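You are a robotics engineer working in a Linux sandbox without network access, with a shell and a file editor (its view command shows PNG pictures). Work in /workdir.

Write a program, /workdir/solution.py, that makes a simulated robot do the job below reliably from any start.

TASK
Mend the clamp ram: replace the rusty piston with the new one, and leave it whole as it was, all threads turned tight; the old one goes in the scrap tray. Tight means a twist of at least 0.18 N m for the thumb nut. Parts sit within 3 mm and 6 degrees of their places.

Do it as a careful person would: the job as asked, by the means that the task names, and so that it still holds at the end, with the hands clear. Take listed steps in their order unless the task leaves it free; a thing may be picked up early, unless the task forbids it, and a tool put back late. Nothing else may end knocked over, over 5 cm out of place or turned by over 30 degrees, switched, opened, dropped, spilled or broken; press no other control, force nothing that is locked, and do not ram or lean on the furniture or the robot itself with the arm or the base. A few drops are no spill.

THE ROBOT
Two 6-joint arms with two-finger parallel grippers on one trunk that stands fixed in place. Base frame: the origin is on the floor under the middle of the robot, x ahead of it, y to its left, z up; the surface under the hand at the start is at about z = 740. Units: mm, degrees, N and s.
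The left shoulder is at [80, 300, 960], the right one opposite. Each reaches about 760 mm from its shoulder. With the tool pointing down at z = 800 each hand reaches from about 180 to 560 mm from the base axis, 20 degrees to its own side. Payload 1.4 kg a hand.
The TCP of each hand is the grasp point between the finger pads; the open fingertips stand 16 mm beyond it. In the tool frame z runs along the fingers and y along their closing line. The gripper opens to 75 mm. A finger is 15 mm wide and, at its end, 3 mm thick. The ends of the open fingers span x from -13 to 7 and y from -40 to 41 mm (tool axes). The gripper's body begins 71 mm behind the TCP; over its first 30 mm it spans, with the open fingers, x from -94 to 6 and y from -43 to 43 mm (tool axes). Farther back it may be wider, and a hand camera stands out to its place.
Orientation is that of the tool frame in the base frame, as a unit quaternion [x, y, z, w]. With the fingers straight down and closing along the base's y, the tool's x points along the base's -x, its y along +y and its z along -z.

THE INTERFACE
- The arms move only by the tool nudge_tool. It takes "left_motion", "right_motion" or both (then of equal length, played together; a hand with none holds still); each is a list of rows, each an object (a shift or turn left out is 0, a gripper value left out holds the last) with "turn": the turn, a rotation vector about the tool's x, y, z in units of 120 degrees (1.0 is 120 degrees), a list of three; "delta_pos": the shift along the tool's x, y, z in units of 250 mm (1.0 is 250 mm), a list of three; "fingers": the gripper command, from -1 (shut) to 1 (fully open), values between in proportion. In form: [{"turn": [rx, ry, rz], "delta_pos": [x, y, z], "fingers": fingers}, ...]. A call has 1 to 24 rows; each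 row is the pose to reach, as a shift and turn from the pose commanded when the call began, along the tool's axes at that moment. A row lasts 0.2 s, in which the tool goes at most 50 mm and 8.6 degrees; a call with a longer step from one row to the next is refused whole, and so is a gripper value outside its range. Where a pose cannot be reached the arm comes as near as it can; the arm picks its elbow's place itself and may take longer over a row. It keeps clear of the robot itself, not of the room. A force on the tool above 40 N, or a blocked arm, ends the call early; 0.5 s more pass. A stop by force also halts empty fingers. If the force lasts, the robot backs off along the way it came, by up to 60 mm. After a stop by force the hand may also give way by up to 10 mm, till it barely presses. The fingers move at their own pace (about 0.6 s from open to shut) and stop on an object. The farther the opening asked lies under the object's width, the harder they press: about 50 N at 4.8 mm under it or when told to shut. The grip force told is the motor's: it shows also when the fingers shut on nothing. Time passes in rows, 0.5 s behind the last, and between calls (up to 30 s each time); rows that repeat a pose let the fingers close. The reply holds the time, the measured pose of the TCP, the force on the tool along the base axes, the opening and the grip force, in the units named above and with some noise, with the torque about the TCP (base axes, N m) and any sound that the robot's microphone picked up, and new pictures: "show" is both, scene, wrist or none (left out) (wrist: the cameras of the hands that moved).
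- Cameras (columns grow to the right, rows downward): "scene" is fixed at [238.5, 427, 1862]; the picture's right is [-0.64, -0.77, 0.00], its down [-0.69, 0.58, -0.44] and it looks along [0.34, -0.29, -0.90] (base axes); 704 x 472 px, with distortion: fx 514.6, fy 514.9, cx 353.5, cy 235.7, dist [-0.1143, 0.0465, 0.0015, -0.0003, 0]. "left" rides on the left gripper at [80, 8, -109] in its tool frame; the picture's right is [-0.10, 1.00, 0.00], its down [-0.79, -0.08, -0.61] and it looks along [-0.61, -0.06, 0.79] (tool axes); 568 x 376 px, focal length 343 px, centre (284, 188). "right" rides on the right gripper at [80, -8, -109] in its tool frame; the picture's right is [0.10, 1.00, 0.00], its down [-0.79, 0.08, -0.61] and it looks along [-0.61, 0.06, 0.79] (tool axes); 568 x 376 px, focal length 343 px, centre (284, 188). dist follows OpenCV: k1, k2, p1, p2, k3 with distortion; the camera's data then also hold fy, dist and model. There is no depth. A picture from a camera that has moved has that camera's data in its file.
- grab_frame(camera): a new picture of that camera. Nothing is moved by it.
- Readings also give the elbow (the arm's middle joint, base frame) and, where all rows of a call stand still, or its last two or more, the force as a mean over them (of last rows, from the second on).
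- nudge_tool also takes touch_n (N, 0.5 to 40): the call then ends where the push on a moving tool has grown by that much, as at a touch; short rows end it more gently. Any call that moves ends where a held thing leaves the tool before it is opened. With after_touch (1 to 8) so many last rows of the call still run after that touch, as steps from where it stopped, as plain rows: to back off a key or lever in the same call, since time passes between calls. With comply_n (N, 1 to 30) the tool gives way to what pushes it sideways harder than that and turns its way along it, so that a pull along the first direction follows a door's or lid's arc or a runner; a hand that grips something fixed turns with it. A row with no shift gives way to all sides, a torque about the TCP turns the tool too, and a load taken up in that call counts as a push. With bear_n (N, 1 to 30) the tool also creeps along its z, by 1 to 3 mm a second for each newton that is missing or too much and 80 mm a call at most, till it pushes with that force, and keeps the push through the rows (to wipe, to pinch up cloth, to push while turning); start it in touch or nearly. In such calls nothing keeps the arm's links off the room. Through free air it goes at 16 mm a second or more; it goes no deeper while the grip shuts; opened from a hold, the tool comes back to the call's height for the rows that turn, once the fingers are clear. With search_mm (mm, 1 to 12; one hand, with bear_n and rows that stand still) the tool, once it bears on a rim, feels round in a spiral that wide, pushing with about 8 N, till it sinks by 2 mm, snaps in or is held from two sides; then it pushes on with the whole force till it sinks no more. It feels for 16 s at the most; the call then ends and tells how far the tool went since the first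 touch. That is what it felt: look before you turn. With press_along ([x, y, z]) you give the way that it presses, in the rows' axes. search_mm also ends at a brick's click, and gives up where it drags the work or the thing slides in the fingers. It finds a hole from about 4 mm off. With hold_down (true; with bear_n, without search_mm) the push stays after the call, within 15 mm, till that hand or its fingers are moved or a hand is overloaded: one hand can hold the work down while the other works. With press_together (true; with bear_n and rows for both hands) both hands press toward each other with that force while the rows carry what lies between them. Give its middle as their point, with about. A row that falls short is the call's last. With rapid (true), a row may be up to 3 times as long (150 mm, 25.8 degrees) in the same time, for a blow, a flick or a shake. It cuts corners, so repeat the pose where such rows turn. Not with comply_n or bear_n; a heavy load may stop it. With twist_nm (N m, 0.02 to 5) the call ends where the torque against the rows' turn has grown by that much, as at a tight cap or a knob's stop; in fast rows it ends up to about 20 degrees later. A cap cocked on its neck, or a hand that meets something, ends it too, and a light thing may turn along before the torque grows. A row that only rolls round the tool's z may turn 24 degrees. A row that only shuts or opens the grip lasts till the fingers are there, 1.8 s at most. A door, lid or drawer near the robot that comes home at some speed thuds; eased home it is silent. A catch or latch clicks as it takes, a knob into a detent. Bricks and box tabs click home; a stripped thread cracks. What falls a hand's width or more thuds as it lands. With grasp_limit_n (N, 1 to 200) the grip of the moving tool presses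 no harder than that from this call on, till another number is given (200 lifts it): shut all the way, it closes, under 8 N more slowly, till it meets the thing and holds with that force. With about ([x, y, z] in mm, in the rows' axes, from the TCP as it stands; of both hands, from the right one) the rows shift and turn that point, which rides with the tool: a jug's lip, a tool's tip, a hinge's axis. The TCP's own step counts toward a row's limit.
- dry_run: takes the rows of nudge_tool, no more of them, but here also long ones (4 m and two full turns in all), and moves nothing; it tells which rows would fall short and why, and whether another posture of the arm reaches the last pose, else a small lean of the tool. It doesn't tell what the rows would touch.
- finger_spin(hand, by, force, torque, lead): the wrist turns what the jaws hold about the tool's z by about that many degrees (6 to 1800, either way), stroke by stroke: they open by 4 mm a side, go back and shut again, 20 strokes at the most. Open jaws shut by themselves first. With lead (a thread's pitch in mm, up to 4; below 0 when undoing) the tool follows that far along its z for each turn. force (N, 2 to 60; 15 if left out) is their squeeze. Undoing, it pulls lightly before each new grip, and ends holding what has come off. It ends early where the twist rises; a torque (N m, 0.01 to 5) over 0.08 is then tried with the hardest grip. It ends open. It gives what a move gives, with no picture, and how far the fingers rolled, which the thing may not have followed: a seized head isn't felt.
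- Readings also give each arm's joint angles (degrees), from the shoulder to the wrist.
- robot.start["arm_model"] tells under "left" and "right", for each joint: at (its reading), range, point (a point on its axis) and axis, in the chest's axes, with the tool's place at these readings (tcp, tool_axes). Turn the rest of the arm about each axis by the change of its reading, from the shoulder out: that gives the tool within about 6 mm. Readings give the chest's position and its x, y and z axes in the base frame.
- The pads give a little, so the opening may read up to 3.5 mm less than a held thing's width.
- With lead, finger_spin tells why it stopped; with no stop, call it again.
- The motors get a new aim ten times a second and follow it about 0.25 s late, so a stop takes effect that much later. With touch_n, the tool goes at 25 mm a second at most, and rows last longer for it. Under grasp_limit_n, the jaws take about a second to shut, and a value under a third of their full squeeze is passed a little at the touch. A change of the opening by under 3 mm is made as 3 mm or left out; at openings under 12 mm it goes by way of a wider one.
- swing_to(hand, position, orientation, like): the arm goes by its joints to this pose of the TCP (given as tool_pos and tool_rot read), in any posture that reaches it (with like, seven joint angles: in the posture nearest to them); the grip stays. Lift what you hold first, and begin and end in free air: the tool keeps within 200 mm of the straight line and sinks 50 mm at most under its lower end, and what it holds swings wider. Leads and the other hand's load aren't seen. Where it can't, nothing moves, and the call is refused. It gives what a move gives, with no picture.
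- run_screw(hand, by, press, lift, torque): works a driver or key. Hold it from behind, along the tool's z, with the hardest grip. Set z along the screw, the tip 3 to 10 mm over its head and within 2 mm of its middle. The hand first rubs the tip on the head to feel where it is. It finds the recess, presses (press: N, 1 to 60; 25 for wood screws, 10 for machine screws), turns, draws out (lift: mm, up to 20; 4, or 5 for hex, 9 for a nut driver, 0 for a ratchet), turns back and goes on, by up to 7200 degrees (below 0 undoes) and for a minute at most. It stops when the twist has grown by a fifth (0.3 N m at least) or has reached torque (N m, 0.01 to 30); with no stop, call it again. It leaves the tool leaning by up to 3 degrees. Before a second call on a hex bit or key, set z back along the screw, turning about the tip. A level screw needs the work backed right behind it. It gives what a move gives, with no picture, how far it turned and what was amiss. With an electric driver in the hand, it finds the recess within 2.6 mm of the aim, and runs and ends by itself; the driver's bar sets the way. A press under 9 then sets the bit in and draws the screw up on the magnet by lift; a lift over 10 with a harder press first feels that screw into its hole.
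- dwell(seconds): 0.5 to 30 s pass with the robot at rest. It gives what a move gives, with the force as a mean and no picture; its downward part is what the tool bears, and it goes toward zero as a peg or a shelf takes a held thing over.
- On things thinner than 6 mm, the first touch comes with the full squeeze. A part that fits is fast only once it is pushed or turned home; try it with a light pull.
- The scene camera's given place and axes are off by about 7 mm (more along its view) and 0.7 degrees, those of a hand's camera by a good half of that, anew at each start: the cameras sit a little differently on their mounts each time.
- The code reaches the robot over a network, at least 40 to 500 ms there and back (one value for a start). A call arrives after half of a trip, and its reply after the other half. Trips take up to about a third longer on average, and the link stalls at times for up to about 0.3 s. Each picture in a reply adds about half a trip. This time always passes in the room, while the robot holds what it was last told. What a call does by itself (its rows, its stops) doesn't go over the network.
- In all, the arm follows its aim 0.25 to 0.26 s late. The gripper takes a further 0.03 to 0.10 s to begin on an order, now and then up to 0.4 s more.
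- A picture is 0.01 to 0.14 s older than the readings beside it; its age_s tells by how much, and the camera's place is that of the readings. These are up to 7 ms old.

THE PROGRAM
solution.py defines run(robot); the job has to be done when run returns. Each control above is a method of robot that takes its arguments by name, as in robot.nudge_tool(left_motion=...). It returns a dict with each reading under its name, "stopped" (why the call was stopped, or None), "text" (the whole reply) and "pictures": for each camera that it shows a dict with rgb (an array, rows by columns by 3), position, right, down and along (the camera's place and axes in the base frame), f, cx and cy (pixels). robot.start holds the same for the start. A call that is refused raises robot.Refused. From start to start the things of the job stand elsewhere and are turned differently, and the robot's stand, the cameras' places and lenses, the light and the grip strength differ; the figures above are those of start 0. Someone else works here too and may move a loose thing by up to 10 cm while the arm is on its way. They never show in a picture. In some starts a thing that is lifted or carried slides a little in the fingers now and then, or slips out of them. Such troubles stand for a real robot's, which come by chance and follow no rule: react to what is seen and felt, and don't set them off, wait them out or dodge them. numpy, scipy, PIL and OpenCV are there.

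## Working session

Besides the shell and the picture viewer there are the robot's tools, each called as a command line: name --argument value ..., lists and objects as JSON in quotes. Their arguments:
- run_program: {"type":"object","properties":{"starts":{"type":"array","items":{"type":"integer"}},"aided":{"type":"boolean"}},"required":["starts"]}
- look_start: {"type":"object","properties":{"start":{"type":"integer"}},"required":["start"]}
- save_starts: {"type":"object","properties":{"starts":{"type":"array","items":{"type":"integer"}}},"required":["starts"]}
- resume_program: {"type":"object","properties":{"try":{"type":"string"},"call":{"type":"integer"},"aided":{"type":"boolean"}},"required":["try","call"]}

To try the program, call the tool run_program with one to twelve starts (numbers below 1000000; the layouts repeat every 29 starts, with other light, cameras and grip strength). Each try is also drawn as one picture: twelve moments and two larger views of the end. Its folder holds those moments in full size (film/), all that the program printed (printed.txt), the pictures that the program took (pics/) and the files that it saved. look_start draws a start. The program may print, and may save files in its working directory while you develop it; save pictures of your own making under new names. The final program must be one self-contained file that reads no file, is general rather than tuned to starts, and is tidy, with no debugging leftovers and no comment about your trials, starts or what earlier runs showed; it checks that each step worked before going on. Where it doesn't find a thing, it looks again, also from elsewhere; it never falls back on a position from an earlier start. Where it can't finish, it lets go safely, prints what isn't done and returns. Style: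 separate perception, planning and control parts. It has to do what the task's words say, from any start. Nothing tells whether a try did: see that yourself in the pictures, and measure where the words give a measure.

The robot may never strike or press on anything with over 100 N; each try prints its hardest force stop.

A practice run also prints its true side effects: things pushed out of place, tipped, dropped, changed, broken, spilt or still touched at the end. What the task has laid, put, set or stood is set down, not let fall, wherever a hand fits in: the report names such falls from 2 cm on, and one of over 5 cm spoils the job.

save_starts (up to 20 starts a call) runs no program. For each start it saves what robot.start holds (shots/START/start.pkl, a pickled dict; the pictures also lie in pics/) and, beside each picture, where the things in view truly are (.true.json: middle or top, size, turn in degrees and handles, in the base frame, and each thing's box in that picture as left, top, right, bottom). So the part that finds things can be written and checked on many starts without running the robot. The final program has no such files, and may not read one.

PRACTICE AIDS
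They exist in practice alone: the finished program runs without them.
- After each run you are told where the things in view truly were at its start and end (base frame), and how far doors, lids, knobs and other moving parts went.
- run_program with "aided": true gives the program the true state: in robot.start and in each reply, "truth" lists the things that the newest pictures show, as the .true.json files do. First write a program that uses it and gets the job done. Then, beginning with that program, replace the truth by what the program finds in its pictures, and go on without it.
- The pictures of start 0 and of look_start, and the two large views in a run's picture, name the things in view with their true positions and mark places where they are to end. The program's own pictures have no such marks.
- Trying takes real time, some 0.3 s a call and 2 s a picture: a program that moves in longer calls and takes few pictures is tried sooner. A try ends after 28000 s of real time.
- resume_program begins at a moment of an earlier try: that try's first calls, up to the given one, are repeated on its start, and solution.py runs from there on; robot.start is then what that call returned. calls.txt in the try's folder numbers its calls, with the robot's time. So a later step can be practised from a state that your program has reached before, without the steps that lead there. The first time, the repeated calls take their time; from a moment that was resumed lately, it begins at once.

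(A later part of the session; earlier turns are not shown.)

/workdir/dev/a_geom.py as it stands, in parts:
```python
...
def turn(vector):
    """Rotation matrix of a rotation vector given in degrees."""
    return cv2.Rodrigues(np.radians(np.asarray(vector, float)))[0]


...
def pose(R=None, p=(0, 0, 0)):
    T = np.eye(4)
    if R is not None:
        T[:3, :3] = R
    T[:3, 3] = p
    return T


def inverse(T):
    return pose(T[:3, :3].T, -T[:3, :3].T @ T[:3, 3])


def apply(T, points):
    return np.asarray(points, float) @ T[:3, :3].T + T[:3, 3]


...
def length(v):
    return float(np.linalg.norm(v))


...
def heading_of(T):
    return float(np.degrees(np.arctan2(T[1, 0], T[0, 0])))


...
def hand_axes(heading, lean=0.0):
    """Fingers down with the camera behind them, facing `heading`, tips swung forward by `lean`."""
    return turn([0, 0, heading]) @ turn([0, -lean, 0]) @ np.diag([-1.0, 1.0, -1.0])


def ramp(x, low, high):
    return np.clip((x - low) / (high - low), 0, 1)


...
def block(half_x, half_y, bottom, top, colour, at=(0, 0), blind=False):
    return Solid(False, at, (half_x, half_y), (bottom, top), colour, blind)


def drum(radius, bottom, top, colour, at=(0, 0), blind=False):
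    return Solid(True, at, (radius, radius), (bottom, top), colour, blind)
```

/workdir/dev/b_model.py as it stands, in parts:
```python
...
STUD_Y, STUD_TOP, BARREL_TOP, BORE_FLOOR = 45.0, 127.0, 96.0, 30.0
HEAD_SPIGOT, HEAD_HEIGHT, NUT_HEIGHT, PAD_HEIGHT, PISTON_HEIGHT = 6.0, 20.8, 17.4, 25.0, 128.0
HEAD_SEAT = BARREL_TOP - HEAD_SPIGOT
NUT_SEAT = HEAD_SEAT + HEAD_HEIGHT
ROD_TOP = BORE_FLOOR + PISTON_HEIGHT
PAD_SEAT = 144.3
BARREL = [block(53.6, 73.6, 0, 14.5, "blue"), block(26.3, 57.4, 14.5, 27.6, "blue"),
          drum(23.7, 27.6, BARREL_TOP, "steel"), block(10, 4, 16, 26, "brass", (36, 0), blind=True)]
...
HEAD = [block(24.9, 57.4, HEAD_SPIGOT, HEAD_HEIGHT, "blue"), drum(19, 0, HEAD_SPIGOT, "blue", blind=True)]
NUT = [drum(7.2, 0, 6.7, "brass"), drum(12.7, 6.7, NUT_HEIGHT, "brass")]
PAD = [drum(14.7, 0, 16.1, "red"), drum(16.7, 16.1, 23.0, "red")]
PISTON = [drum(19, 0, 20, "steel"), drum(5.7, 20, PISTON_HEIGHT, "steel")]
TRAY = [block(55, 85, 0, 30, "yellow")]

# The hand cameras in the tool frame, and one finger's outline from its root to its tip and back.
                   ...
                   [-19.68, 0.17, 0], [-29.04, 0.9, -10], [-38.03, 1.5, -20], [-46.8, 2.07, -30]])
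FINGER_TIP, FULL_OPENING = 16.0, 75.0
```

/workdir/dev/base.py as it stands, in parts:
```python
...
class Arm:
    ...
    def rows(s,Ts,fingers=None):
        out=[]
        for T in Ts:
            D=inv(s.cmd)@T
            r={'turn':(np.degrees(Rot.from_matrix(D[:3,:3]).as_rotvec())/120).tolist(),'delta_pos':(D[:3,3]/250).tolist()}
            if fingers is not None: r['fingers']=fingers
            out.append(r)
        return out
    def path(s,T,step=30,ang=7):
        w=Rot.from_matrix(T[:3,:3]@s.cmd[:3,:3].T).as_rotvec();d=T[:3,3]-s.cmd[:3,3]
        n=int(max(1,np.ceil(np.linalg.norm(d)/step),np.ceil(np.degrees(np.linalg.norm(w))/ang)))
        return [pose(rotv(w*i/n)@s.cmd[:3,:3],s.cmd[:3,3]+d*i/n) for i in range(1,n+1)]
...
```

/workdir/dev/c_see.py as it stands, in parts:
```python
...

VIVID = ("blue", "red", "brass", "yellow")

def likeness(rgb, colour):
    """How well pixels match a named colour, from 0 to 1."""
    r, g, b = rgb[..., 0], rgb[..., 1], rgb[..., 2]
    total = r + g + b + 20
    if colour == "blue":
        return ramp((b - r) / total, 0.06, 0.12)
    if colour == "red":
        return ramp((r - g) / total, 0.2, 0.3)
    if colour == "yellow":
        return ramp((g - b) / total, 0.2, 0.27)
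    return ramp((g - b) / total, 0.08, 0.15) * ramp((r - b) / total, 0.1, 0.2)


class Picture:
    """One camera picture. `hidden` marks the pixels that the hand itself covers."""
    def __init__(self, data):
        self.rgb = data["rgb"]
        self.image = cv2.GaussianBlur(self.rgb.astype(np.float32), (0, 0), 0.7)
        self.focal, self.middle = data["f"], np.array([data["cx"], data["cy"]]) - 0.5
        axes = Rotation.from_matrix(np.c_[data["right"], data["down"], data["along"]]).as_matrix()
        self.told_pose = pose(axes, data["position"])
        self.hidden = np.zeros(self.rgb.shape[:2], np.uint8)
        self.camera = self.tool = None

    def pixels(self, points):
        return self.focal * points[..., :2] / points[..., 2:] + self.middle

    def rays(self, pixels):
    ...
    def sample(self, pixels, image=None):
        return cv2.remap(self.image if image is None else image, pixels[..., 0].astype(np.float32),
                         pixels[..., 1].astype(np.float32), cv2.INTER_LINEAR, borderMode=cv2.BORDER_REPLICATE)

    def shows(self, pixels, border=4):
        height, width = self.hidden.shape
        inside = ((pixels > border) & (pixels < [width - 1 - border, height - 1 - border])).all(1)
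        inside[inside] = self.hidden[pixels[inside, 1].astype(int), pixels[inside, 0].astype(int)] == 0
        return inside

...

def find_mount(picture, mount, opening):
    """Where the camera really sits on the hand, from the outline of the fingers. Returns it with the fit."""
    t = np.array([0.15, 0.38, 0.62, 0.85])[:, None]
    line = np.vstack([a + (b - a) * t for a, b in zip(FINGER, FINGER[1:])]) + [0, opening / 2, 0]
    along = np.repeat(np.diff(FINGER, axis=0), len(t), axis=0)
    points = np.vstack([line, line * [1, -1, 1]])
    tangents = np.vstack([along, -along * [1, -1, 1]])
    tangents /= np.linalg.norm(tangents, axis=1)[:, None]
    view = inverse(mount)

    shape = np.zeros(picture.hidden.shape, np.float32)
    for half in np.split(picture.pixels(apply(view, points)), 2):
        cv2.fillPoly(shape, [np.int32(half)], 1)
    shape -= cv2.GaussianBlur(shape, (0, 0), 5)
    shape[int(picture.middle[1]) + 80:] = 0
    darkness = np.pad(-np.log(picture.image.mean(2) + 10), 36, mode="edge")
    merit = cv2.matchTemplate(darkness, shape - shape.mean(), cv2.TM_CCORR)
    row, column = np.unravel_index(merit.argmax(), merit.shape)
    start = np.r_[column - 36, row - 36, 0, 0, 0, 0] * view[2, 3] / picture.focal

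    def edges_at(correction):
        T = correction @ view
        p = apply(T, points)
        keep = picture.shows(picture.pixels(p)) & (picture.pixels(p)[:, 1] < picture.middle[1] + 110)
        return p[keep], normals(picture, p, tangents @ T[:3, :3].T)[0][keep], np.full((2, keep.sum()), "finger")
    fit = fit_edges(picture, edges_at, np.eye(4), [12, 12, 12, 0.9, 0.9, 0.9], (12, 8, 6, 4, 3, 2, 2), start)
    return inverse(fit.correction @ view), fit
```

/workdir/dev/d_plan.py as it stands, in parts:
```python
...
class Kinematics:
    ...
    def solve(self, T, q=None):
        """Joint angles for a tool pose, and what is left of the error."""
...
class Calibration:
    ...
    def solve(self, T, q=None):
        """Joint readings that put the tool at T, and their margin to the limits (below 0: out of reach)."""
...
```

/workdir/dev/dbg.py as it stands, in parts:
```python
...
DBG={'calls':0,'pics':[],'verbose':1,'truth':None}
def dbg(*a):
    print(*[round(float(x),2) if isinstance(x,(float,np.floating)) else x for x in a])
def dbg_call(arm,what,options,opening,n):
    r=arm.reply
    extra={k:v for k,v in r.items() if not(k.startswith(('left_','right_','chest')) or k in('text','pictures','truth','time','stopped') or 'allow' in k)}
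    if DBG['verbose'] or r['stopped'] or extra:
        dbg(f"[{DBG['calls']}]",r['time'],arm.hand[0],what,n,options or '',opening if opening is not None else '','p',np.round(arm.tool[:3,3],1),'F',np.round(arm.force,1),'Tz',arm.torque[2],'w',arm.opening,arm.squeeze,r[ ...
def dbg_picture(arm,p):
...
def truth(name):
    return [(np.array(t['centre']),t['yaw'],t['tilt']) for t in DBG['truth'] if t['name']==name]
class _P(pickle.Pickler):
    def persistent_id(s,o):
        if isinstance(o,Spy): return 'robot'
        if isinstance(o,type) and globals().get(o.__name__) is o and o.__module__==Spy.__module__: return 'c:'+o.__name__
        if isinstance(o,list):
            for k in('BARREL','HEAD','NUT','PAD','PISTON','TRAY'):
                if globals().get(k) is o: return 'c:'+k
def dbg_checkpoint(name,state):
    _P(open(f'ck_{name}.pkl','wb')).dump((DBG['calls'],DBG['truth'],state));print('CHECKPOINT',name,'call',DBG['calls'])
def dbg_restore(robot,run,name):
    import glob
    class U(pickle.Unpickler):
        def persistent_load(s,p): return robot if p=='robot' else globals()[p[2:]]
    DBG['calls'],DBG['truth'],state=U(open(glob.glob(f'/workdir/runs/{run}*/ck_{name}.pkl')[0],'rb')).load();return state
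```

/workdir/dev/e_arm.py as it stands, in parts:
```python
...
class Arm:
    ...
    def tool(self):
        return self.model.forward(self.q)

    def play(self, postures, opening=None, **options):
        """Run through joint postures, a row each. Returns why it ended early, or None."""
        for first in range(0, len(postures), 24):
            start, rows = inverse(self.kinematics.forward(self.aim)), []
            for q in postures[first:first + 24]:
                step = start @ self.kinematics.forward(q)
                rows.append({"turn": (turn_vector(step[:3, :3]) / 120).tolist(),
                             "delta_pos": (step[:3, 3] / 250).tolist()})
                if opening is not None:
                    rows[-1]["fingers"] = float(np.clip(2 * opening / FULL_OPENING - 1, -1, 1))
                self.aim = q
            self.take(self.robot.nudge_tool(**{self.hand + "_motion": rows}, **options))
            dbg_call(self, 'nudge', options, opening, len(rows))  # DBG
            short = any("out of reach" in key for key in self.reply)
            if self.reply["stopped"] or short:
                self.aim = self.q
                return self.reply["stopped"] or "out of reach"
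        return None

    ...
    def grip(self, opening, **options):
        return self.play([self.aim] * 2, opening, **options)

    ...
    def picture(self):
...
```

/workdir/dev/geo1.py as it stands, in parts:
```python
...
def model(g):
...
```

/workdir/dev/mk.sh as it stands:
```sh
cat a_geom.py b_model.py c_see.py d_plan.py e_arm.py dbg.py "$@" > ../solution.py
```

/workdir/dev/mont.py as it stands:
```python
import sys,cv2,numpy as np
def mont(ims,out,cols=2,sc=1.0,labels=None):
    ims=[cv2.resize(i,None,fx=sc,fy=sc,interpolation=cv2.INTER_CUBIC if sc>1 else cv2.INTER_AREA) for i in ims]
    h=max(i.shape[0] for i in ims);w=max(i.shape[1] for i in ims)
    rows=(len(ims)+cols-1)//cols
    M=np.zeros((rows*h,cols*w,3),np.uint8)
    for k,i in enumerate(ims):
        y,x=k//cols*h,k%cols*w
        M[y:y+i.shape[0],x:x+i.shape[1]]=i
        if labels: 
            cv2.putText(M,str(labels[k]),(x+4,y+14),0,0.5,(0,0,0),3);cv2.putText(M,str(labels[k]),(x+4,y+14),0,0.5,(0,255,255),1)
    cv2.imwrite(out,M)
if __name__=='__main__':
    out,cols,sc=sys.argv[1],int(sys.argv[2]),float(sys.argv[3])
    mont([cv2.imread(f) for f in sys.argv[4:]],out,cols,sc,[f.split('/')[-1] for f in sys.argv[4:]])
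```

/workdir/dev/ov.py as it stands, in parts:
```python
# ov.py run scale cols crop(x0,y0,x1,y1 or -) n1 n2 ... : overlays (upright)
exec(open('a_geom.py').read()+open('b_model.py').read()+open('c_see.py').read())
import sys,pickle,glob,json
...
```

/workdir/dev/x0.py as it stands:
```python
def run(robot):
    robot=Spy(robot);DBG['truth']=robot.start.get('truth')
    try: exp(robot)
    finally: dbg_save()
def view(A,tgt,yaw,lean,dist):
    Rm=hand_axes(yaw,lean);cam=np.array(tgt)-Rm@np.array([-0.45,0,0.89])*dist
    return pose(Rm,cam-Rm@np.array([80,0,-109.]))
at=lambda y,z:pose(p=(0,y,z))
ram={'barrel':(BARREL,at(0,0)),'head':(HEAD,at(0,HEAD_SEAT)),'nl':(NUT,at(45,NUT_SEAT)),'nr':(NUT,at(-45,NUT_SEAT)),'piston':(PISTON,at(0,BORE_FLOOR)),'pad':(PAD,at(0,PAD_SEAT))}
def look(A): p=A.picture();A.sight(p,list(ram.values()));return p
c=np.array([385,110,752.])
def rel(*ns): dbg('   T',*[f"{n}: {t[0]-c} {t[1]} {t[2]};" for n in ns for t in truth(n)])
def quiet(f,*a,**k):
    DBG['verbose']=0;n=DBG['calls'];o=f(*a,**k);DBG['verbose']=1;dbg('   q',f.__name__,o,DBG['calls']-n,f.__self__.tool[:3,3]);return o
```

```bash
cd /workdir/runs/010*; tail -40 printed.txt | cut -c1-420; tail -14 calls.txt | cut -c1-200; ls pics film; cd /workdir/dev; python3 ov.py 010 0.8 3 - 34r 36r 37r 39r 40r 43r
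```

```text
   sight left [-0.33 -0.76  0.04 -0.04 -0.18  0.  ]
[13] 22.1 l nudge 6   p [ -0.1  -2.4 173.7] F [-0.7 -0.8  1.9] Tz 0.04 w 55.0 0.0  
   q settle True 1 [ -0.77  -0.52 168.02]
[15] 24.1 l nudge 2  0 p [ -0.6  -0.  168. ] F [-0.7 -0.7  0.1] Tz 0.05 w 32.4 56.6  
[16] 26.5 l nudge 9   p [ -0.9   0.1 217.3] F [-3.3  2.6 -1.9] Tz -0.0 w 32.4 57.1  
[17] 30.2 l nudge 15   p [ 17.7 298.9 216.7] F [-7.  -3.2 -3.3] Tz 0.03 w 32.4 56.7  
[18] 32.8 l nudge 10   p [ 23.3 300.9  43.1] F [-1.1  0.6  2. ] Tz 0.0 w 32.4 57.7  
[20] 36.1 l nudge 15 {'touch_n': 4}  p [ 23.5 302.2  25.2] F [-0.2 -0.8  1.1] Tz 0.01 w 32.4 56.9 stopped in row 13 (left hand): the force on the tool changed by as much as was asked; the commanded pose now lies on the row's line, as far along as the tool got {'stopped in row 13 (left hand)': "the force on the tool changed by as much as was asked; the commanded pose now lies on the row's line, as far along as the too
   T rubber pad: [ 26. 301.  13.] -90.0 1;
[22] 37.5 l nudge 2  55 p [ 23.5 302.   25.1] F [-1.  -0.8  0.7] Tz 0.0 w 55.4 0.1  
[23] 39.0 l nudge 4   p [ 16.2 299.2  68.3] F [-3.5 -1.1 -1.9] Tz 0.02 w 55.4 0.0  
   T rubber pad: [ 27. 300.  12.] -90.0 0;
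[25] 41.6 l nudge 8   p [ 16.8 298.6 209.1] F [-2.1  0.2 -1.6] Tz -0.04 w 55.4 0.0  
[26] 44.8 l nudge 13  40 p [ -2.3  47.7 190.4] F [-1.7  1.2 -0.6] Tz -0.07 w 40.5 0.1  
[27]   fit ram 0.62 222 [0.23 0.22 0.31 0.15 0.1  0.11]
   sight left [ 1.01  1.15  0.43 -0.11 -0.05  0.32]
[28] 46.6 l nudge 4   p [  3.   46.5 154.2] F [0.5 0.6 0.9] Tz -0.05 w 40.5 0.1  
[29]   fit ram 0.61 225 [0.16 0.1  0.23 0.13 0.08 0.1 ]
   sight left [ 0.53 -0.02  0.68  0.19  0.01  0.04]
[30] 48.6 l nudge 5   p [  1.8  45.  135.2] F [-0.4  1.7  1.7] Tz -0.03 w 40.5 0.0  
   q settle True 3 [ -0.84  44.59 130.48]
[34]   fit ram 0.58 252 [0.12 0.07 0.17 0.09 0.07 0.08]
   sight left [ 0.27 -0.4  -0.58  0.09  0.02  0.05]
CHECKPOINT nut call 34
[35] 119.5 l spin 0 {'by': -360, 'lead': -1.0}  p [  1.8  46.2 125.5] F [ 1.4 -0.3  0.6] Tz -0.04 w 75.0 0.0  {'fingers rolled': -63.0, 'strokes': 4}
time: 119.5
 [17.4, 17.7, 0.0, 107.8, 51.7, 89.4, 100.6]
   T thumb nut: [  0.  45. 120.] -32.0 0; thumb nut: [  0. -45. 119.] -90.0 0; ram barrel: [ 0.  0. 63.] -90.0 0;
[38] 178.5 l spin 0 {'by': -360, 'lead': -1.0}  p [  2.6  46.1 112.6] F [-4.2 -0.   1.6] Tz -0.02 w 53.6 12.6 the arm has no room for the strokes {'fingers rolled': -3.0, 'strokes': 3}
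time: 178.5
 [18.0, 17.5, 0.0, 111.3, 49.5, 89.0, 117.6]
   T thumb nut: [  0.  45. 120.] -32.0 0; thumb nut: [  0. -45. 119.] -90.0 0; ram barrel: [ 0.  0. 63.] -90.0 0;
[41] 204.6 l spin 0 {'by': -360, 'lead': -1.0}  p [ -0.4  53.4 105.8] F [-0.1 -1.4 -0. ] Tz -0.01 w 52.2 11.6 the arm has no room for the strokes {'fingers rolled': -3.0, 'strokes': 3}
time: 204.6
 [17.2, 18.0, 0.0, 112.1, 49.4, 89.3, 117.7]
   T thumb nut: [  0.  45. 120.] -32.0 0; thumb nut: [  0. -45. 119.] -90.0 0; ram barrel: [ 0.  0. 63.] -90.0 0;
[44] 268.2 l spin 0 {'by': -360, 'lead': -1.0}  p [ 1.  53.7 88.7] F [0.  0.1 1. ] Tz -0.02 w 75.0 0.1  {'fingers rolled': -3.0, 'strokes': 3}
time: 268.2
 [16.9, 20.1, 0.0, 113.8, 45.7, 88.9, 117.7]
   T thumb nut: [  0.  45. 120.] -32.0 0; thumb nut: [  0. -45. 119.] -90.0 0; ram barrel: [ 0.  0. 63.] -90.0 0;
33 51.0 s nudge_tool
34 51.1 s grab_frame
35 119.5 s finger_spin
36 119.7 s grab_frame
37 119.8 s grab_frame
38 178.5 s finger_spin
39 178.6 s grab_frame
40 178.8 s grab_frame
41 204.6 s finger_spin
42 204.7 s grab_frame
43 204.8 s grab_frame
44 268.2 s finger_spin
45 268.3 s grab_frame
46 268.5 s grab_frame
film:
00_0s.png
01_8s.png
02_14s.png
03_27s.png
04_33s.png
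05_39s.png
06_45s.png
07_50s.png
08_120s.png
09_205s.png
10_268s.png
11_269s.png

pics:
000_left.json
000_left.png
000_right.json
000_right.png
000_scene.json
000_scene.png
003_left.json
003_left.png
006_left.json
006_left.png
008_left.json
008_left.png
012_right.json
012_right.png
015_left.json
015_left.png
024_left.json
024_left.png
026_left.json
026_left.png
030_left.json
030_left.png
034_left.json
034_left.png
036_left.json
036_left.png
042_left.json
042_left.png
045_right.json
045_right.png
046_left.json
046_left.png
049_right.json
049_right.png
050_left.json
050_left.png
053_right.json
053_right.png
054_left.json
054_left.png
057_right.json
057_right.png
058_left.json
058_left.png
```

View /tmp/a.png

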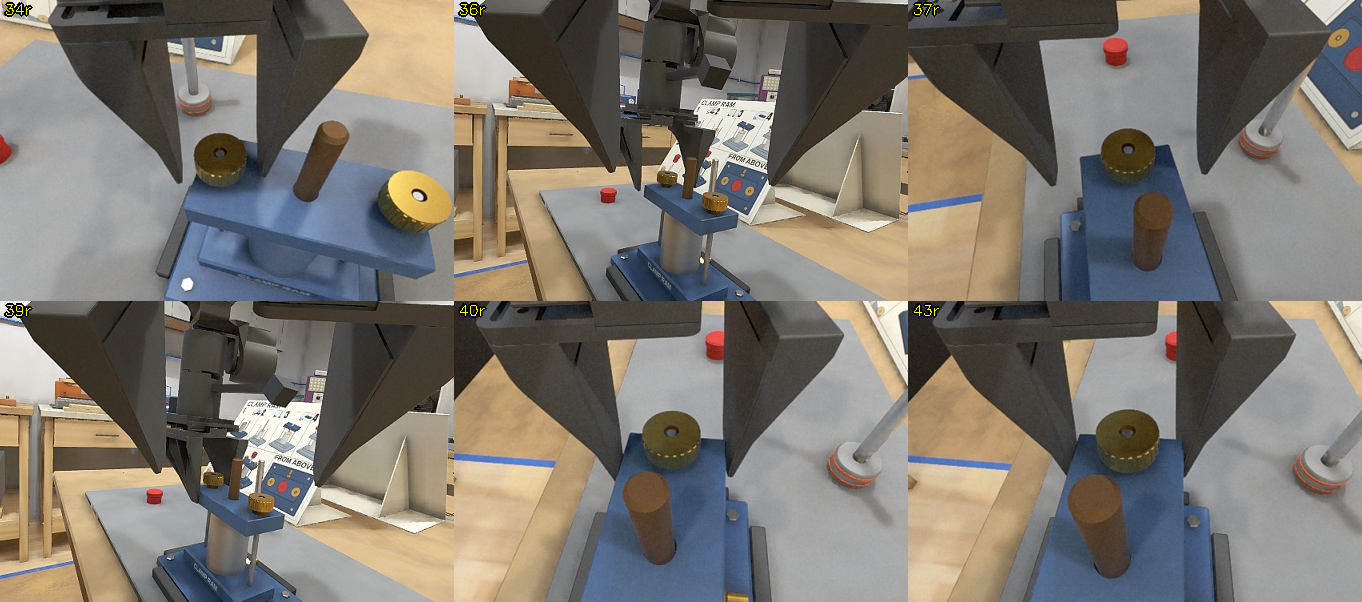

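```bash
cd /workdir/dev; cat > x1.py <<'EOF'
def sweep(A,at,h0,h1,z0,z1,step,**o):
    n=max(1,int(np.ceil(abs(h1-h0)/step)));q=A.aim;path=[]
    for i in range(1,n+1):
        q,m=A.model.solve(pose(hand_axes(h0+(h1-h0)*i/n),(at[0],at[1],z0+(z1-z0)*i/n)),q);path.append(q)
    return A.play(path,**o)
def exp(robot):
    L,R=dbg_restore(robot,'010','nut')
    t=time.time()
    z=NUT_SEAT+21
    sweep(L,(0,45),20,-20,z,z,8,opening=36)
    for k in range(5):
        L.grip(0)
        sweep(L,(0,45),-20,95,z,z+0.3,8)
        L.grip(36)
        sweep(L,(0,45),95,-20,z,z,8 if k<2 else 20,**({} if k<2 else {'rapid':True}))
        L.picture();rel('thumb nut','ram head')
    dbg_checkpoint('nut',(L,R))
EOF
sh mk.sh x0.py x1.py
```

```text
(no output)
```

resume_program --try "010" --call 34 --aided true

```text
refused: try: one of 004_start3, 005_start12, 005_start2, 006_start16, 007_start12, 008_start12, 009_start12, 010_start12
```

resume_program --try "010_start12" --call 34 --aided true

```text
start 12: the program ran to its end; ended at 97 s after 26 calls; force stops 0; side effects: none; picture: runs/011_start12/film.png
truly, at the start (base frame, mm): new piston middle [537.0, 231.0, 816.0], turned 134.0 degrees; ram head middle [385.0, 110.0, 852.0], turned -90.0 degrees; rubber pad middle [385.0, 110.0, 908.0], turned -90.0 degrees; thumb nut middle [385.0, 155.0, 871.0], turned -90.0 degrees; thumb nut middle [385.0, 65.0, 871.0], turned -90.0 degrees; ram scrap top [435.0, -190.0, 756.0], turned -90.0 degrees; scrap tray middle [435.0, -190.0, 767.0], turned -90.0 degrees; ram barrel middle [385.0, 110.0, 815.0], turned -90.0 degrees; ram kit board middle [455.0, 110.0, 752.0], turned -90.0 degrees; ram leaflet middle [746.0, 418.0, 873.0], turned -93.0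 degrees
truly, at the end (base frame, mm): new piston middle [537.0, 231.0, 816.0], turned 134.0 degrees; ram head middle [385.0, 110.0, 853.0], turned -90.0 degrees; rubber pad middle [412.0, 410.0, 764.0], turned -90.0 degrees; thumb nut middle [385.0, 155.0, 873.0], turned 118.0 degrees; thumb nut middle [385.0, 65.0, 871.0], turned -90.0 degrees; rusty piston middle [385.0, 110.0, 846.0], turned -90.0 degrees; ram scrap top [435.0, -190.0, 756.0], turned -90.0 degrees; ram barrel middle [385.0, 110.0, 815.0], turned -90.0 degrees; ram kit board middle [455.0, 110.0, 752.0], turned -90.0 degrees; scrap tray middle [435.0, -190.0, 767.0], turned -90.0 degrees; ram leaflet middle [746.0, 418.0, 873.0], turned -93.0 degrees
[35] 52.8 l nudge 5  36 p [  0.5  46.3 132.9] F [-3.5  3.2  0.1] Tz 0.05 w 36.3 0.1  
[36] 54.0 l nudge 2  0 p [  0.2  44.9 132.9] F [-1.4  0.1  0. ] Tz 0.06 w 23.7 56.8  
[37] 57.6 l nudge 15   p [  1.3  45.9 133.3] F [ 2.  -1.1  2.8] Tz -0.07 w 23.7 56.9  
[38] 58.8 l nudge 2  36 p [  1.2  45.3 133.3] F [1.3 0.2 0.5] Tz -0.05 w 35.6 0.1  
[39] 62.4 l nudge 15   p [ -0.3  47.2 133.3] F [-2.4  1.1  1. ] Tz 0.05 w 35.6 0.1  
   T thumb nut: [  0.  45. 120.] 23.0 0; thumb nut: [  0. -45. 119.] -90.0 0; ram head: [  0.   0. 101.] -90.0 0;
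[41] 63.8 l nudge 2  0 p [ -0.8  45.4 133.2] F [-1.6  1.9  0. ] Tz 0.01 w 23.7 57.0  
[42] 67.4 l nudge 15   p [  0.9  44.1 133.8] F [ 1.9 -0.1  1.6] Tz -0.07 w 23.7 57.5  
[43] 68.6 l nudge 2  36 p [ -0.5  45.2 131.2] F [ 2.2 -0.  -0.1] Tz -0.08 w 35.6 0.1  
[44] 72.2 l nudge 15   p [ -0.2  46.2 133.7] F [-1.7  1.  -1.1] Tz 0.02 w 35.6 0.0  
   T thumb nut: [  0.  45. 120.] 138.0 0; thumb nut: [  0. -45. 119.] -90.0 0; ram head: [  0.   0. 101.] -90.0 0;
[46] 73.6 l nudge 2  0 p [  0.1  45.  133.4] F [-0.1  1.   1. ] Tz 0.02 w 23.9 57.2  
[47] 77.3 l nudge 15   p [  0.8  44.7 134.1] F [ 4.8 -1.6  0.8] Tz -0.09 w 23.9 56.7  
[48] 78.9 l nudge 2  36 p [  1.1  45.3 133.9] F [-1.   0.6  0.5] Tz 0.01 w 35.9 0.0  
[49] 80.7 l nudge 6 {'rapid': True}  p [  1.   47.2 133. ] F [-5.6  3.2  0.1] Tz 0.08 w 35.9 0.1  
   T thumb nut: [  0.  45. 120.] -108.0 0; thumb nut: [  0. -45. 119.] -90.0 0; ram head: [  0.   0. 101.] -90.0 0;
[51] 82.1 l nudge 2  0 p [  0.2  45.1 133.3] F [-0.7  1.   0.1] Tz 0.04 w 24.2 57.0  
[52] 85.7 l nudge 15   p [  1.   45.1 133.6] F [ 3.  -0.7  3.2] Tz -0.07 w 24.2 57.2  
[53] 86.7 l nudge 2  36 p [  1.2  45.1 133.5] F [2.7 0.  2.8] Tz -0.02 w 36.1 0.1  
[54] 88.5 l nudge 6 {'rapid': True}  p [  1.2  45.2 133.9] F [ 1.2 -0.1  1. ] Tz 0.05 w 36.1 0.1  
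   T thumb nut: [  0.  45. 121.] 6.0 0; thumb nut: [  0. -45. 119.] -90.0 0; ram head: [  0.   0. 101.] -90.0 0;
[56] 89.9 l nudge 2  0 p [  0.6  44.7 133.6] F [-2.7  2.2  0.6] Tz 0.01 w 24.2 56.5  
[57] 93.5 l nudge 15   p [  1.1  45.7 133.7] F [ 2.9 -0.   2.5] Tz -0.03 w 23.9 56.9  
[58] 94.5 l nudge 2  36 p [  1.2  45.7 133.5] F [ 2.7 -0.8  1.2] Tz -0.05 w 36.1 0.1  
[59] 96.4 l nudge 6 {'rapid': True}  p [ -0.2  47.7 132.2] F [ 1.6  1.  -0.1] Tz 0.06 w 36.1 0.1  
   T thumb nut: [  0.  45. 121.] 118.0 0; thumb nut: [  0. -45. 119.] -90.0 0; ram head: [  0.   0. 101.] -90.0 0;
CHECKPOINT nut call 60
```

```bash
cd /workdir/dev; python3 - <<'EOF'
s=open('e_arm.py').read()
s=s.replace('''            for q in postures[first:first + 24]:
''','''            for i, q in enumerate(postures[first:first + 24], first):
''').replace('''                    rows[-1]["fingers"] = float(np.clip(2 * opening / FULL_OPENING - 1, -1, 1))
''','''                    width = np.broadcast_to(opening, len(postures))[i]
                    rows[-1]["fingers"] = float(np.clip(2 * width / FULL_OPENING - 1, -1, 1))
''')
open('e_arm.py','w').write(s)
s=open('dbg.py').read()
s=s.replace("opening if opening is not None else ''","np.ravel(opening)[-1] if opening is not None else ''")
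s=s.replace("k.startswith(('left_','right_','chest'))","k.startswith(('left_','right_','chest','stopped in'))").replace("r['stopped'] or '',extra","(r['stopped'] or '')[:90],extra")
open('dbg.py','w').write(s)
EOF
cat > x1.py <<'EOF'
def arc(A,at,h0,h1,z0,z1,step,q=None):
    n=max(1,int(np.ceil(abs(h1-h0)/step)));q=A.aim if q is None else q;path=[]
    for i in range(1,n+1):
        q,m=A.model.solve(pose(hand_axes(h0+(h1-h0)*i/n),(at[0],at[1],z0+(z1-z0)*i/n)),q);path.append(q)
    return path
def exp(robot):
    L,R=dbg_restore(robot,'011','nut')
    z=NUT_SEAT+21+1.6
    for k in range(48):
        a=arc(L,(0,45),-20,97,z,z+0.33,20);z+=0.325
        b=arc(L,(0,45),97,-20,z,z,20,a[-1])
        DBG['verbose']=0
        L.play([L.aim]*2+a+[a[-1]]*3+b+[b[-1]],[0]*(3+len(a))+[36]*(3+len(b)),rapid=True)
        if k%3==2 or k>20: 
            L.picture();t=[t for t in truth('thumb nut') if t[0][1]>c[1]][0];dbg(k,DBG['calls'],L.reply['time'],L.tool[:3,3],t[0]-c,t[1:],z)
            dbg_checkpoint(f'n{k}',(L,R,z)) if k%3==2 else 0
            if abs(t[2])>3 or (t[0]-c)[2]<z-16: break
EOF
sh mk.sh x0.py x1.py
```

```text
(no output)
```

resume_program --try "011_start12" --call 60 --aided true

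```text
start 12: the program ran to its end; ended at 209 s after 34 calls; force stops 0; side effects: none; picture: runs/012_start12/film.png
truly, at the start (base frame, mm): new piston middle [537.0, 231.0, 816.0], turned 134.0 degrees; ram head middle [385.0, 110.0, 852.0], turned -90.0 degrees; rubber pad middle [385.0, 110.0, 908.0], turned -90.0 degrees; thumb nut middle [385.0, 155.0, 871.0], turned -90.0 degrees; thumb nut middle [385.0, 65.0, 871.0], turned -90.0 degrees; ram scrap top [435.0, -190.0, 756.0], turned -90.0 degrees; scrap tray middle [435.0, -190.0, 767.0], turned -90.0 degrees; ram barrel middle [385.0, 110.0, 815.0], turned -90.0 degrees; ram kit board middle [455.0, 110.0, 752.0], turned -90.0 degrees; ram leaflet middle [746.0, 418.0, 873.0], turned -93.0 degrees
truly, at the end (base frame, mm): new piston middle [537.0, 231.0, 816.0], turned 134.0 degrees; ram head middle [385.0, 110.0, 853.0], turned -90.0 degrees; rubber pad middle [412.0, 410.0, 764.0], turned -90.0 degrees; thumb nut middle [385.0, 155.0, 877.0], turned 27.0 degrees; thumb nut middle [385.0, 65.0, 871.0], turned -90.0 degrees; rusty piston middle [385.0, 110.0, 846.0], turned -90.0 degrees; ram scrap top [435.0, -190.0, 756.0], turned -90.0 degrees; ram barrel middle [385.0, 110.0, 815.0], turned -90.0 degrees; ram kit board middle [455.0, 110.0, 752.0], turned -90.0 degrees; scrap tray middle [435.0, -190.0, 767.0], turned -90.0 degrees; ram leaflet middle [746.0, 418.0, 873.0], turned -93.0 degrees
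2 64 110.2 [  0.21  46.21 136.6 ] [  0.  45. 122.] (105.0, 0) 134.37
CHECKPOINT n2 call 64
5 68 124.4 [  0.54  45.54 137.45] [  0.  45. 123.] (91.0, 0) 135.35
CHECKPOINT n5 call 68
8 72 138.7 [  0.07  46.79 137.16] [  0.  45. 124.] (78.0, 0) 136.32
CHECKPOINT n8 call 72
11 76 152.4 [ -0.35  46.88 138.51] [  0.  45. 125.] (66.0, 0) 137.3
CHECKPOINT n11 call 76
14 80 166.6 [ -0.15  45.73 139.54] [  0.  45. 125.] (54.0, 0) 138.27
CHECKPOINT n14 call 80
17 84 180.6 [ -0.45  46.78 140.42] [  0.  45. 125.] (46.0, 0) 139.25
CHECKPOINT n17 call 84
20 88 195.0 [  0.71  46.15 141.9 ] [  0.  45. 125.] (39.0, 0) 140.22
CHECKPOINT n20 call 88
21 90 199.6 [ -0.37  46.56 141.15] [  0.  45. 125.] (155.0, 0) 140.55
22 92 204.4 [  0.4   46.71 141.88] [  0.  45. 125.] (-88.0, 0) 140.87
23 94 209.1 [  0.25  46.27 142.32] [  0.  45. 125.] (27.0, 0) 141.2
CHECKPOINT n23 call 94
```

```bash
cat /workdir/runs/012*/printed.txt | cut -c1-200 | grep -v CHECKP
```

```text
2 64 110.2 [  0.21  46.21 136.6 ] [  0.  45. 122.] (105.0, 0) 134.37
5 68 124.4 [  0.54  45.54 137.45] [  0.  45. 123.] (91.0, 0) 135.35
8 72 138.7 [  0.07  46.79 137.16] [  0.  45. 124.] (78.0, 0) 136.32
11 76 152.4 [ -0.35  46.88 138.51] [  0.  45. 125.] (66.0, 0) 137.3
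14 80 166.6 [ -0.15  45.73 139.54] [  0.  45. 125.] (54.0, 0) 138.27
17 84 180.6 [ -0.45  46.78 140.42] [  0.  45. 125.] (46.0, 0) 139.25
20 88 195.0 [  0.71  46.15 141.9 ] [  0.  45. 125.] (39.0, 0) 140.22
21 90 199.6 [ -0.37  46.56 141.15] [  0.  45. 125.] (155.0, 0) 140.55
22 92 204.4 [  0.4   46.71 141.88] [  0.  45. 125.] (-88.0, 0) 140.87
23 94 209.1 [  0.25  46.27 142.32] [  0.  45. 125.] (27.0, 0) 141.2
```

```bash
cd /workdir/dev; cat crop.py; python3 - <<'EOF'
import cv2,numpy as np
from mont import mont
ims=[]
for f,(x0,y0,x1,y1) in (('010_start12/pics/054_left.png',(0,110,110,220)),('010_start12/pics/046_left.png',(70,150,180,260)),('010_start12/pics/042_left.png',(270,200,380,310)),('010_start12/pics/024_left.png',(220,120,350,250))):
    im=cv2.imread('../runs/'+f)[y0:y1,x0:x1][::-1,::-1];ims.append(cv2.resize(im,(330,330),interpolation=cv2.INTER_CUBIC))
cv2.imwrite('/tmp/a.png',np.hstack(ims))
EOF
```

```text
import sys,cv2,numpy as np
def crop(im,x0,y0,x1,y1,sc,gamma=1.0,grid=10):
    c=im[y0:y1,x0:x1]
    c=(255*(c/255.)**gamma).astype(np.uint8)
    c=cv2.resize(c,None,fx=sc,fy=sc,interpolation=cv2.INTER_CUBIC)
    if grid:
        for x in range((x0//grid+1)*grid,x1,grid):
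            X=int((x-x0+.5)*sc);cv2.line(c,(X,0),(X,6),(0,255,255),1)
            if x%(2*grid)==0:cv2.putText(c,str(x),(X-12,18),0,.38,(0,255,255),1)
        for y in range((y0//grid+1)*grid,y1,grid):
            Y=int((y-y0+.5)*sc);cv2.line(c,(0,Y),(6,Y),(0,255,255),1)
            if y%(2*grid)==0:cv2.putText(c,str(y),(8,Y+4),0,.38,(0,255,255),1)
    return c
if __name__=='__main__':
    a=sys.argv
    cv2.imwrite(a[1],crop(cv2.imread(a[2]),*map(int,a[3:7]),float(a[7]),float(a[8]) if len(a)>8 else 1))
```

View /tmp/a.png

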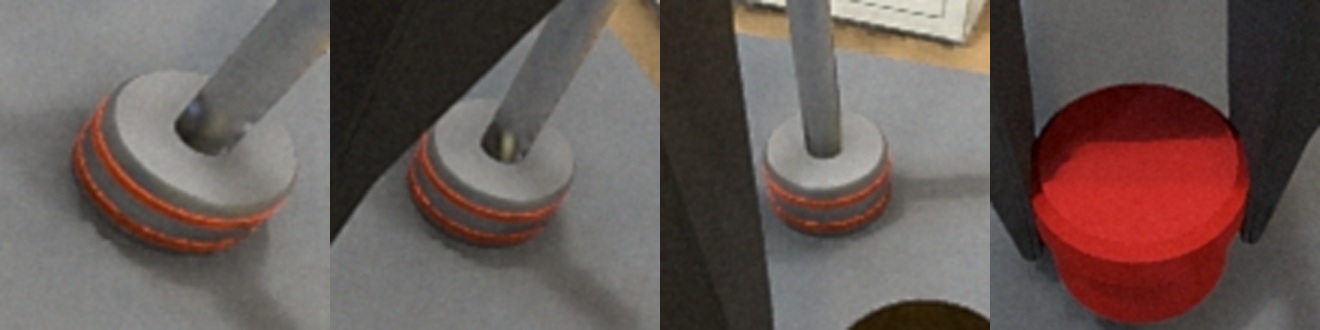

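```bash
cd /workdir/dev
python3 - <<'EOF'
s=open('b_model.py').read()
s=s.replace('''PISTON = [drum(19, 0, 20, "steel"), drum(5.7, 20, PISTON_HEIGHT, "steel")]
TRAY = [block(55, 85, 0, 30, "yellow")]
''','''OLD_PISTON = [drum(19, 0, 20, "rust"), drum(5.7, 20, PISTON_HEIGHT, "rust")]
NEW_PISTON = [drum(19, 0, 20, "steel"), drum(19.02, 3.7, 16.3, "ring"), drum(5.7, 20, PISTON_HEIGHT, "steel")]
TRAY, TRAY_FLOOR = [block(55, 85, 0, 30, "yellow")], 4.0
BOARD_LEVEL, BOARD = 752.0, block(160, 410, -12, 0, "grey", (70, 0))
PITCH, THREAD_LENGTH = 1.0, 6.0
''')
s+='''

class Part:
    """A loose part: its shape, how it is gripped, its seat on the ram, and where it is known to be."""

    def __init__(self, name, solids, width, grip_height, seat=None, guided=0.0, is_round=True):
        self.name, self.solids, self.width, self.grip_height = name, solids, width, grip_height
        self.seat, self.guided, self.is_round = seat and pose(p=seat), guided, is_round
        self.height = max(solid.centre[2] + solid.half[2] for solid in solids)
        self.pose, self.seated = self.seat, seat is not None

    @property
    def body(self):
        return self.solids, self.pose


class Scene:
    """What is known of the things. `guided` is how far above its seat a part is still on its rod or in its bore."""

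    def __init__(self):
        self.pad = Part("rubber pad", PAD, 33.4, 17.5, (0, 0, PAD_SEAT), ROD_TOP - PAD_SEAT)
        self.nuts = [Part(f"{name} thumb nut", NUT, 25.4, 13.0, (0, y, NUT_SEAT), STUD_TOP - NUT_SEAT)
                     for name, y in (("left", STUD_Y), ("right", -STUD_Y))]
        self.head = Part("ram head", HEAD, 49.8, 14.5, (0, 0, HEAD_SEAT), ROD_TOP - HEAD_SEAT, is_round=False)
        self.old, self.new = (Part(name, solids, 11.4, 106.0, (0, 0, BORE_FLOOR), BARREL_TOP - BORE_FLOOR)
                              for name, solids in (("rusty piston", OLD_PISTON), ("new piston", NEW_PISTON)))
        self.tray = Part("scrap tray", TRAY, 110.0, 0.0, is_round=False)
        self.new.pose, self.new.seated = None, False
        self.parts = [self.pad, *self.nuts, self.head, self.old, self.new, self.tray]

    def ram(self, but=None):
        return [(BARREL, np.eye(4))] + [part.body for part in self.parts if part.seated and part is not but]

    def loose(self, but=None):
        return [part.body for part in self.parts if not part.seated and part.pose is not None and part is not but]

    def bodies(self, but=None):
        return self.ram(but) + self.loose(but)


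'''
s=s.replace("FINGER_TIP, FULL_OPENING = 16.0, 75.0\n\n\n\n","FINGER_TIP, FULL_OPENING = 16.0, 75.0\n\n\n")
s=s.replace("FINGER_TIP, FULL_OPENING = 16.0, 75.0","PINCH, FULL_OPENING = np.array([-2.0, 0.0, 8.0]), 75.0")
open('b_model.py','w').write(s)

s=open('c_see.py').read()
s=s.replace('VIVID = ("blue", "red", "brass", "yellow")','VIVID = ("blue", "red", "brass", "yellow", "ring")')
s=s.replace('''    if colour == "yellow":''','''    if colour == "ring":
        return ramp((r - 1.5 * g + 0.5 * b) / total, 0.025, 0.08)
    if colour == "yellow":''')
s=s.replace('''        self.hidden = np.zeros(self.rgb.shape[:2], np.uint8)
        self.camera = self.tool = None

    def pixels(self, points):
        return self.focal * points[..., :2] / points[..., 2:] + self.middle
''','''        self.lens, self.hidden = data.get("dist"), np.zeros(self.rgb.shape[:2], np.uint8)
        self.camera = self.tool = self.q = None

    def pixels(self, points):
        flat = points[..., :2] / np.maximum(points[..., 2:], 1)
        if self.lens is not None:
            square = np.minimum((flat ** 2).sum(-1, keepdims=True), 1.5)
            flat = flat * (1 + self.lens[0] * square + self.lens[1] * square ** 2)
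        return self.focal * flat + self.middle
''')
s=s.replace('''def find_mount(''','''def candidates(picture, bodies, region, yaws=(0,), cell=3.0):
    """Where upright bodies may stand, by the colours of their tops: (score, pose), the best first.

    `region` gives the corners (low x, low y, high x, high y) and the level of the ground to be searched.
    """
    x, y = np.meshgrid(np.arange(region[0], region[2], cell), np.arange(region[1], region[3], cell))
    view, scores, count = inverse(picture.camera), np.zeros((len(yaws),) + x.shape, np.float32), 0
    for solid, T in ((solid, T) for solids, T in bodies for solid in solids):
        if solid.colour not in VIVID or solid.blind:
            continue
        top = solid.centre[2] + solid.half[2]
        pixels = picture.pixels(apply(view, np.dstack([x, y, np.full(x.shape, region[4] + T[2, 3] + top)])))
        seen = picture.sample(pixels, likeness(picture.image, solid.colour).astype(np.float32))
        seen *= picture.shows(pixels.reshape(-1, 2), 0).reshape(x.shape)
        steps = int((length(solid.half[:2]) + length(apply(T, solid.centre)[:2]) + 35) / cell)
        u, v = np.meshgrid(*[np.arange(-steps, steps + 1) * cell] * 2)
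        for score, yaw in zip(scores, yaws):
            points = apply(inverse(pose(turn([0, 0, yaw])) @ T), np.c_[u.ravel(), v.ravel(), 0 * u.ravel()])
            points[:, 2] = top
            distance = solid.distance(points).reshape(u.shape)
            inside, around = distance < 0.1, (distance > 15) & (distance < 35)
            score += cv2.filter2D(seen, -1, inside / inside.sum() - around / around.sum())
        count += 1
    best = scores.max(0) / count
    peaks = np.argwhere((best == cv2.dilate(best, np.ones((15, 15)))) & (best > 0.08))
    found = [(best[i, j], pose(turn([0, 0, yaws[scores[:, i, j].argmax()]]), (x[i, j], y[i, j], region[4])))
             for i, j in peaks]
    return sorted(found, key=lambda candidate: -candidate[0])[:5]


def find_mount(''')
open('c_see.py','w').write(s)
s=open('dbg.py').read()
s=s.replace("'PISTON','TRAY'","'OLD_PISTON','NEW_PISTON','TRAY'")
open('dbg.py','w').write(s)
EOF
cat > t2.py <<'EOF'
exec(open('a_geom.py').read()+open('b_model.py').read()+open('c_see.py').read())
import pickle,json,glob,time
np.set_printoptions(suppress=True,precision=1,linewidth=200)
for s in range(29):
    st=pickle.load(open(f'../shots/{s}/start.pkl','rb'));p=Picture(st['pictures']['scene']);p.camera=p.told_pose
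    tr=json.load(open(glob.glob(f'../shots/{s}/pics/*scene*.true.json')[0]))
    tr=tr if isinstance(tr,list) else tr.get('things',tr)
    T={t['name']:np.array(t['centre']) for t in tr}
    S=Scene();t=time.time();reg=(100,-600,900,700,752)
    a=candidates(p,S.ram(),reg,range(-90,90,10),4);b=candidates(p,[(TRAY,np.eye(4))],reg,range(-90,90,10),4)
    f=lambda L,n:' '.join(f"{sc:.2f}{(P[:2,3]-T.get(n,np.zeros(3))[:2]).round()}{heading_of(P):.0f}" for sc,P in L[:2])
    print(s,f(a,'ram barrel'),'|',f(b,'scrap tray'),round(time.time()-t,1))
print(st['pictures']['scene'].keys(),st['pictures']['left'].keys())
EOF
python3 t2.py
```

```text
Traceback (most recent call last):
  File "/workdir/dev/t2.py", line 8, in <module>
    T={t['name']:np.array(t['centre']) for t in tr}
                          ~^^^^^^^^^^
KeyError: 'centre'
```

```bash
cd /workdir/dev; head -c 700 ../shots/0/pics/*scene*.true.json; sed -i "s/np.array(t\['centre'\])/np.array(t.get('centre',t.get('top',t.get('middle'))))/" t2.py; python3 t2.py
```

```text
{"time_s": 0.0, "things": [{"name": "new piston", "centre": [613.0, 127.0, 816.0], "size": [38.0, 38.0, 128.0], "yaw": 170.0, "tilt": 0, "foot_top_z": [752.0, 880.0], "box": [341, 234, 358, 267]}, {"name": "ram head", "centre": [485.0, 110.0, 852.0], "size": [115.0, 50.0, 21.0], "yaw": -90.0, "tilt": 0, "foot_top_z": [842.0, 863.0], "box": [366, 255, 422, 306]}, {"name": "rubber pad", "centre": [485.0, 110.0, 908.0], "size": [33.0, 33.0, 25.0], "yaw": -90.0, "tilt": 0, "foot_top_z": [896.0, 921.0], "box": [388, 260, 405, 279]}, {"name": "thumb nut", "centre": [485.0, 155.0, 871.0], "size": [25.0, 25.0, 17.0], "yaw": -90.0, "tilt": 0, "foot_top_z": [863.0, 880.0], "box": [372, 282, 384, 296]}0 0.79[-1. -2.]0 0.32[259. 218.]0 | 0.95[-7.  6.]-90 0.7
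1 0.74[-7. -6.]0 0.30[233.  66.]60 | 0.66[-9. -6.]-90 0.6
2 0.46[-5. -6.]0 0.28[203. 322.]-90 | 0.93[-3.  6.]-90 0.6
3 0.56[5. 2.]0 0.35[ 29. -82.]30 | 0.93[ 7. 18.]80 0.7
4 0.78[ 1. 10.]0 0.28[277. 226.]0 | 0.89[-1. 14.]-90 0.7
5 0.63[  1. -14.]0 0.31[181. 314.]-90 | 0.60[35.  2.]20 0.6
6 0.81[-5.  2.]0 0.31[-45. -54.]-70 | 0.68[-7.  6.]-90 0.6
7 0.78[  5. -30.]0 0.32[-31.  38.]60 | 0.74[  3. -26.]-90 0.7
8 0.76[-7. 12.]0 0.29[257. 212.]0 | 0.84[-5. 16.]-90 0.7
9 0.78[-13.  12.]0 0.32[247. 156.]0 | 0.88[-11.  16.]-90 0.7
10 0.31[-23.  14.]0 0.27[-23. -90.]-90 | 0.65[-61.  38.]-40 0.6
11 0.49[  7. -28.]0 0.32[187. 276.]80 | 0.80[  9. -32.]80 0.6
12 0.79[  7. -14.]0 0.34[511. 110.]-90 | 0.83[  9. -14.]-90 0.7
13 0.76[ 9. 18.]0 0.31[189.  82.]-90 | 0.28[-49. -10.]-90 0.28[-45. -10.]-90 0.6
14 0.73[-11.  12.]0 0.29[213. 200.]-40 | 0.90[-13.  20.]-90 0.6
15 0.73[ 1. 12.]0 0.31[269. 180.]0 | 0.88[-1. 24.]-90 0.6
16 0.78[-9. -2.]0 0.31[-49. -58.]-70 | 0.65[-11.  -2.]-90 0.6
17 0.69[-5.  4.]0 0.29[235. 156.]30 | 0.85[-3. 12.]-90 0.6
18 0.77[ -5. -12.]0 0.31[-45. -68.]-70 | 0.66[ -7. -12.]-90 0.6
19 0.76[1. 8.]0 0.28[-35. -60.]-60 | 0.49[-1.  8.]-90 0.6
20 0.74[-3. 16.]0 0.28[217. 180.]40 | 0.62[-1. 24.]-90 0.6
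21 0.73[-27. -16.]0 0.33[181. 104.]-80 | 0.19[-57. -64.]-90 0.19[-53. -64.]-90 0.6
22 0.68[ -7. -10.]0 0.26[417. 114.]-50 | 0.56[ -5. -10.]-90 0.6
23 0.75[-11.  10.]0 0.31[241. 230.]0 | 0.87[-9. 18.]-90 0.6
24 0.78[-5. -2.]0 0.36[511. 102.]-90 | 0.80[-11.   6.]-90 0.6
25 0.77[5. 0.]0 0.32[-31. -68.]-60 | 0.55[-1.  0.]-90 0.6
26 0.78[5. 6.]0 0.32[-35. -62.]-60 |  0.6
27 0.75[-1.  2.]0 0.33[259. 154.]0 | 0.87[-3.  6.]-90 0.6
28 0.74[ -1. -22.]0 0.40[  23. -106.]30 |  0.6
dict_keys(['position', 'right', 'down', 'along', 'f', 'cx', 'cy', 'fy', 'dist', 'model', 'age_s', 'rgb']) dict_keys(['position', 'right', 'down', 'along', 'f', 'cx', 'cy', 'age_s', 'rgb'])
```

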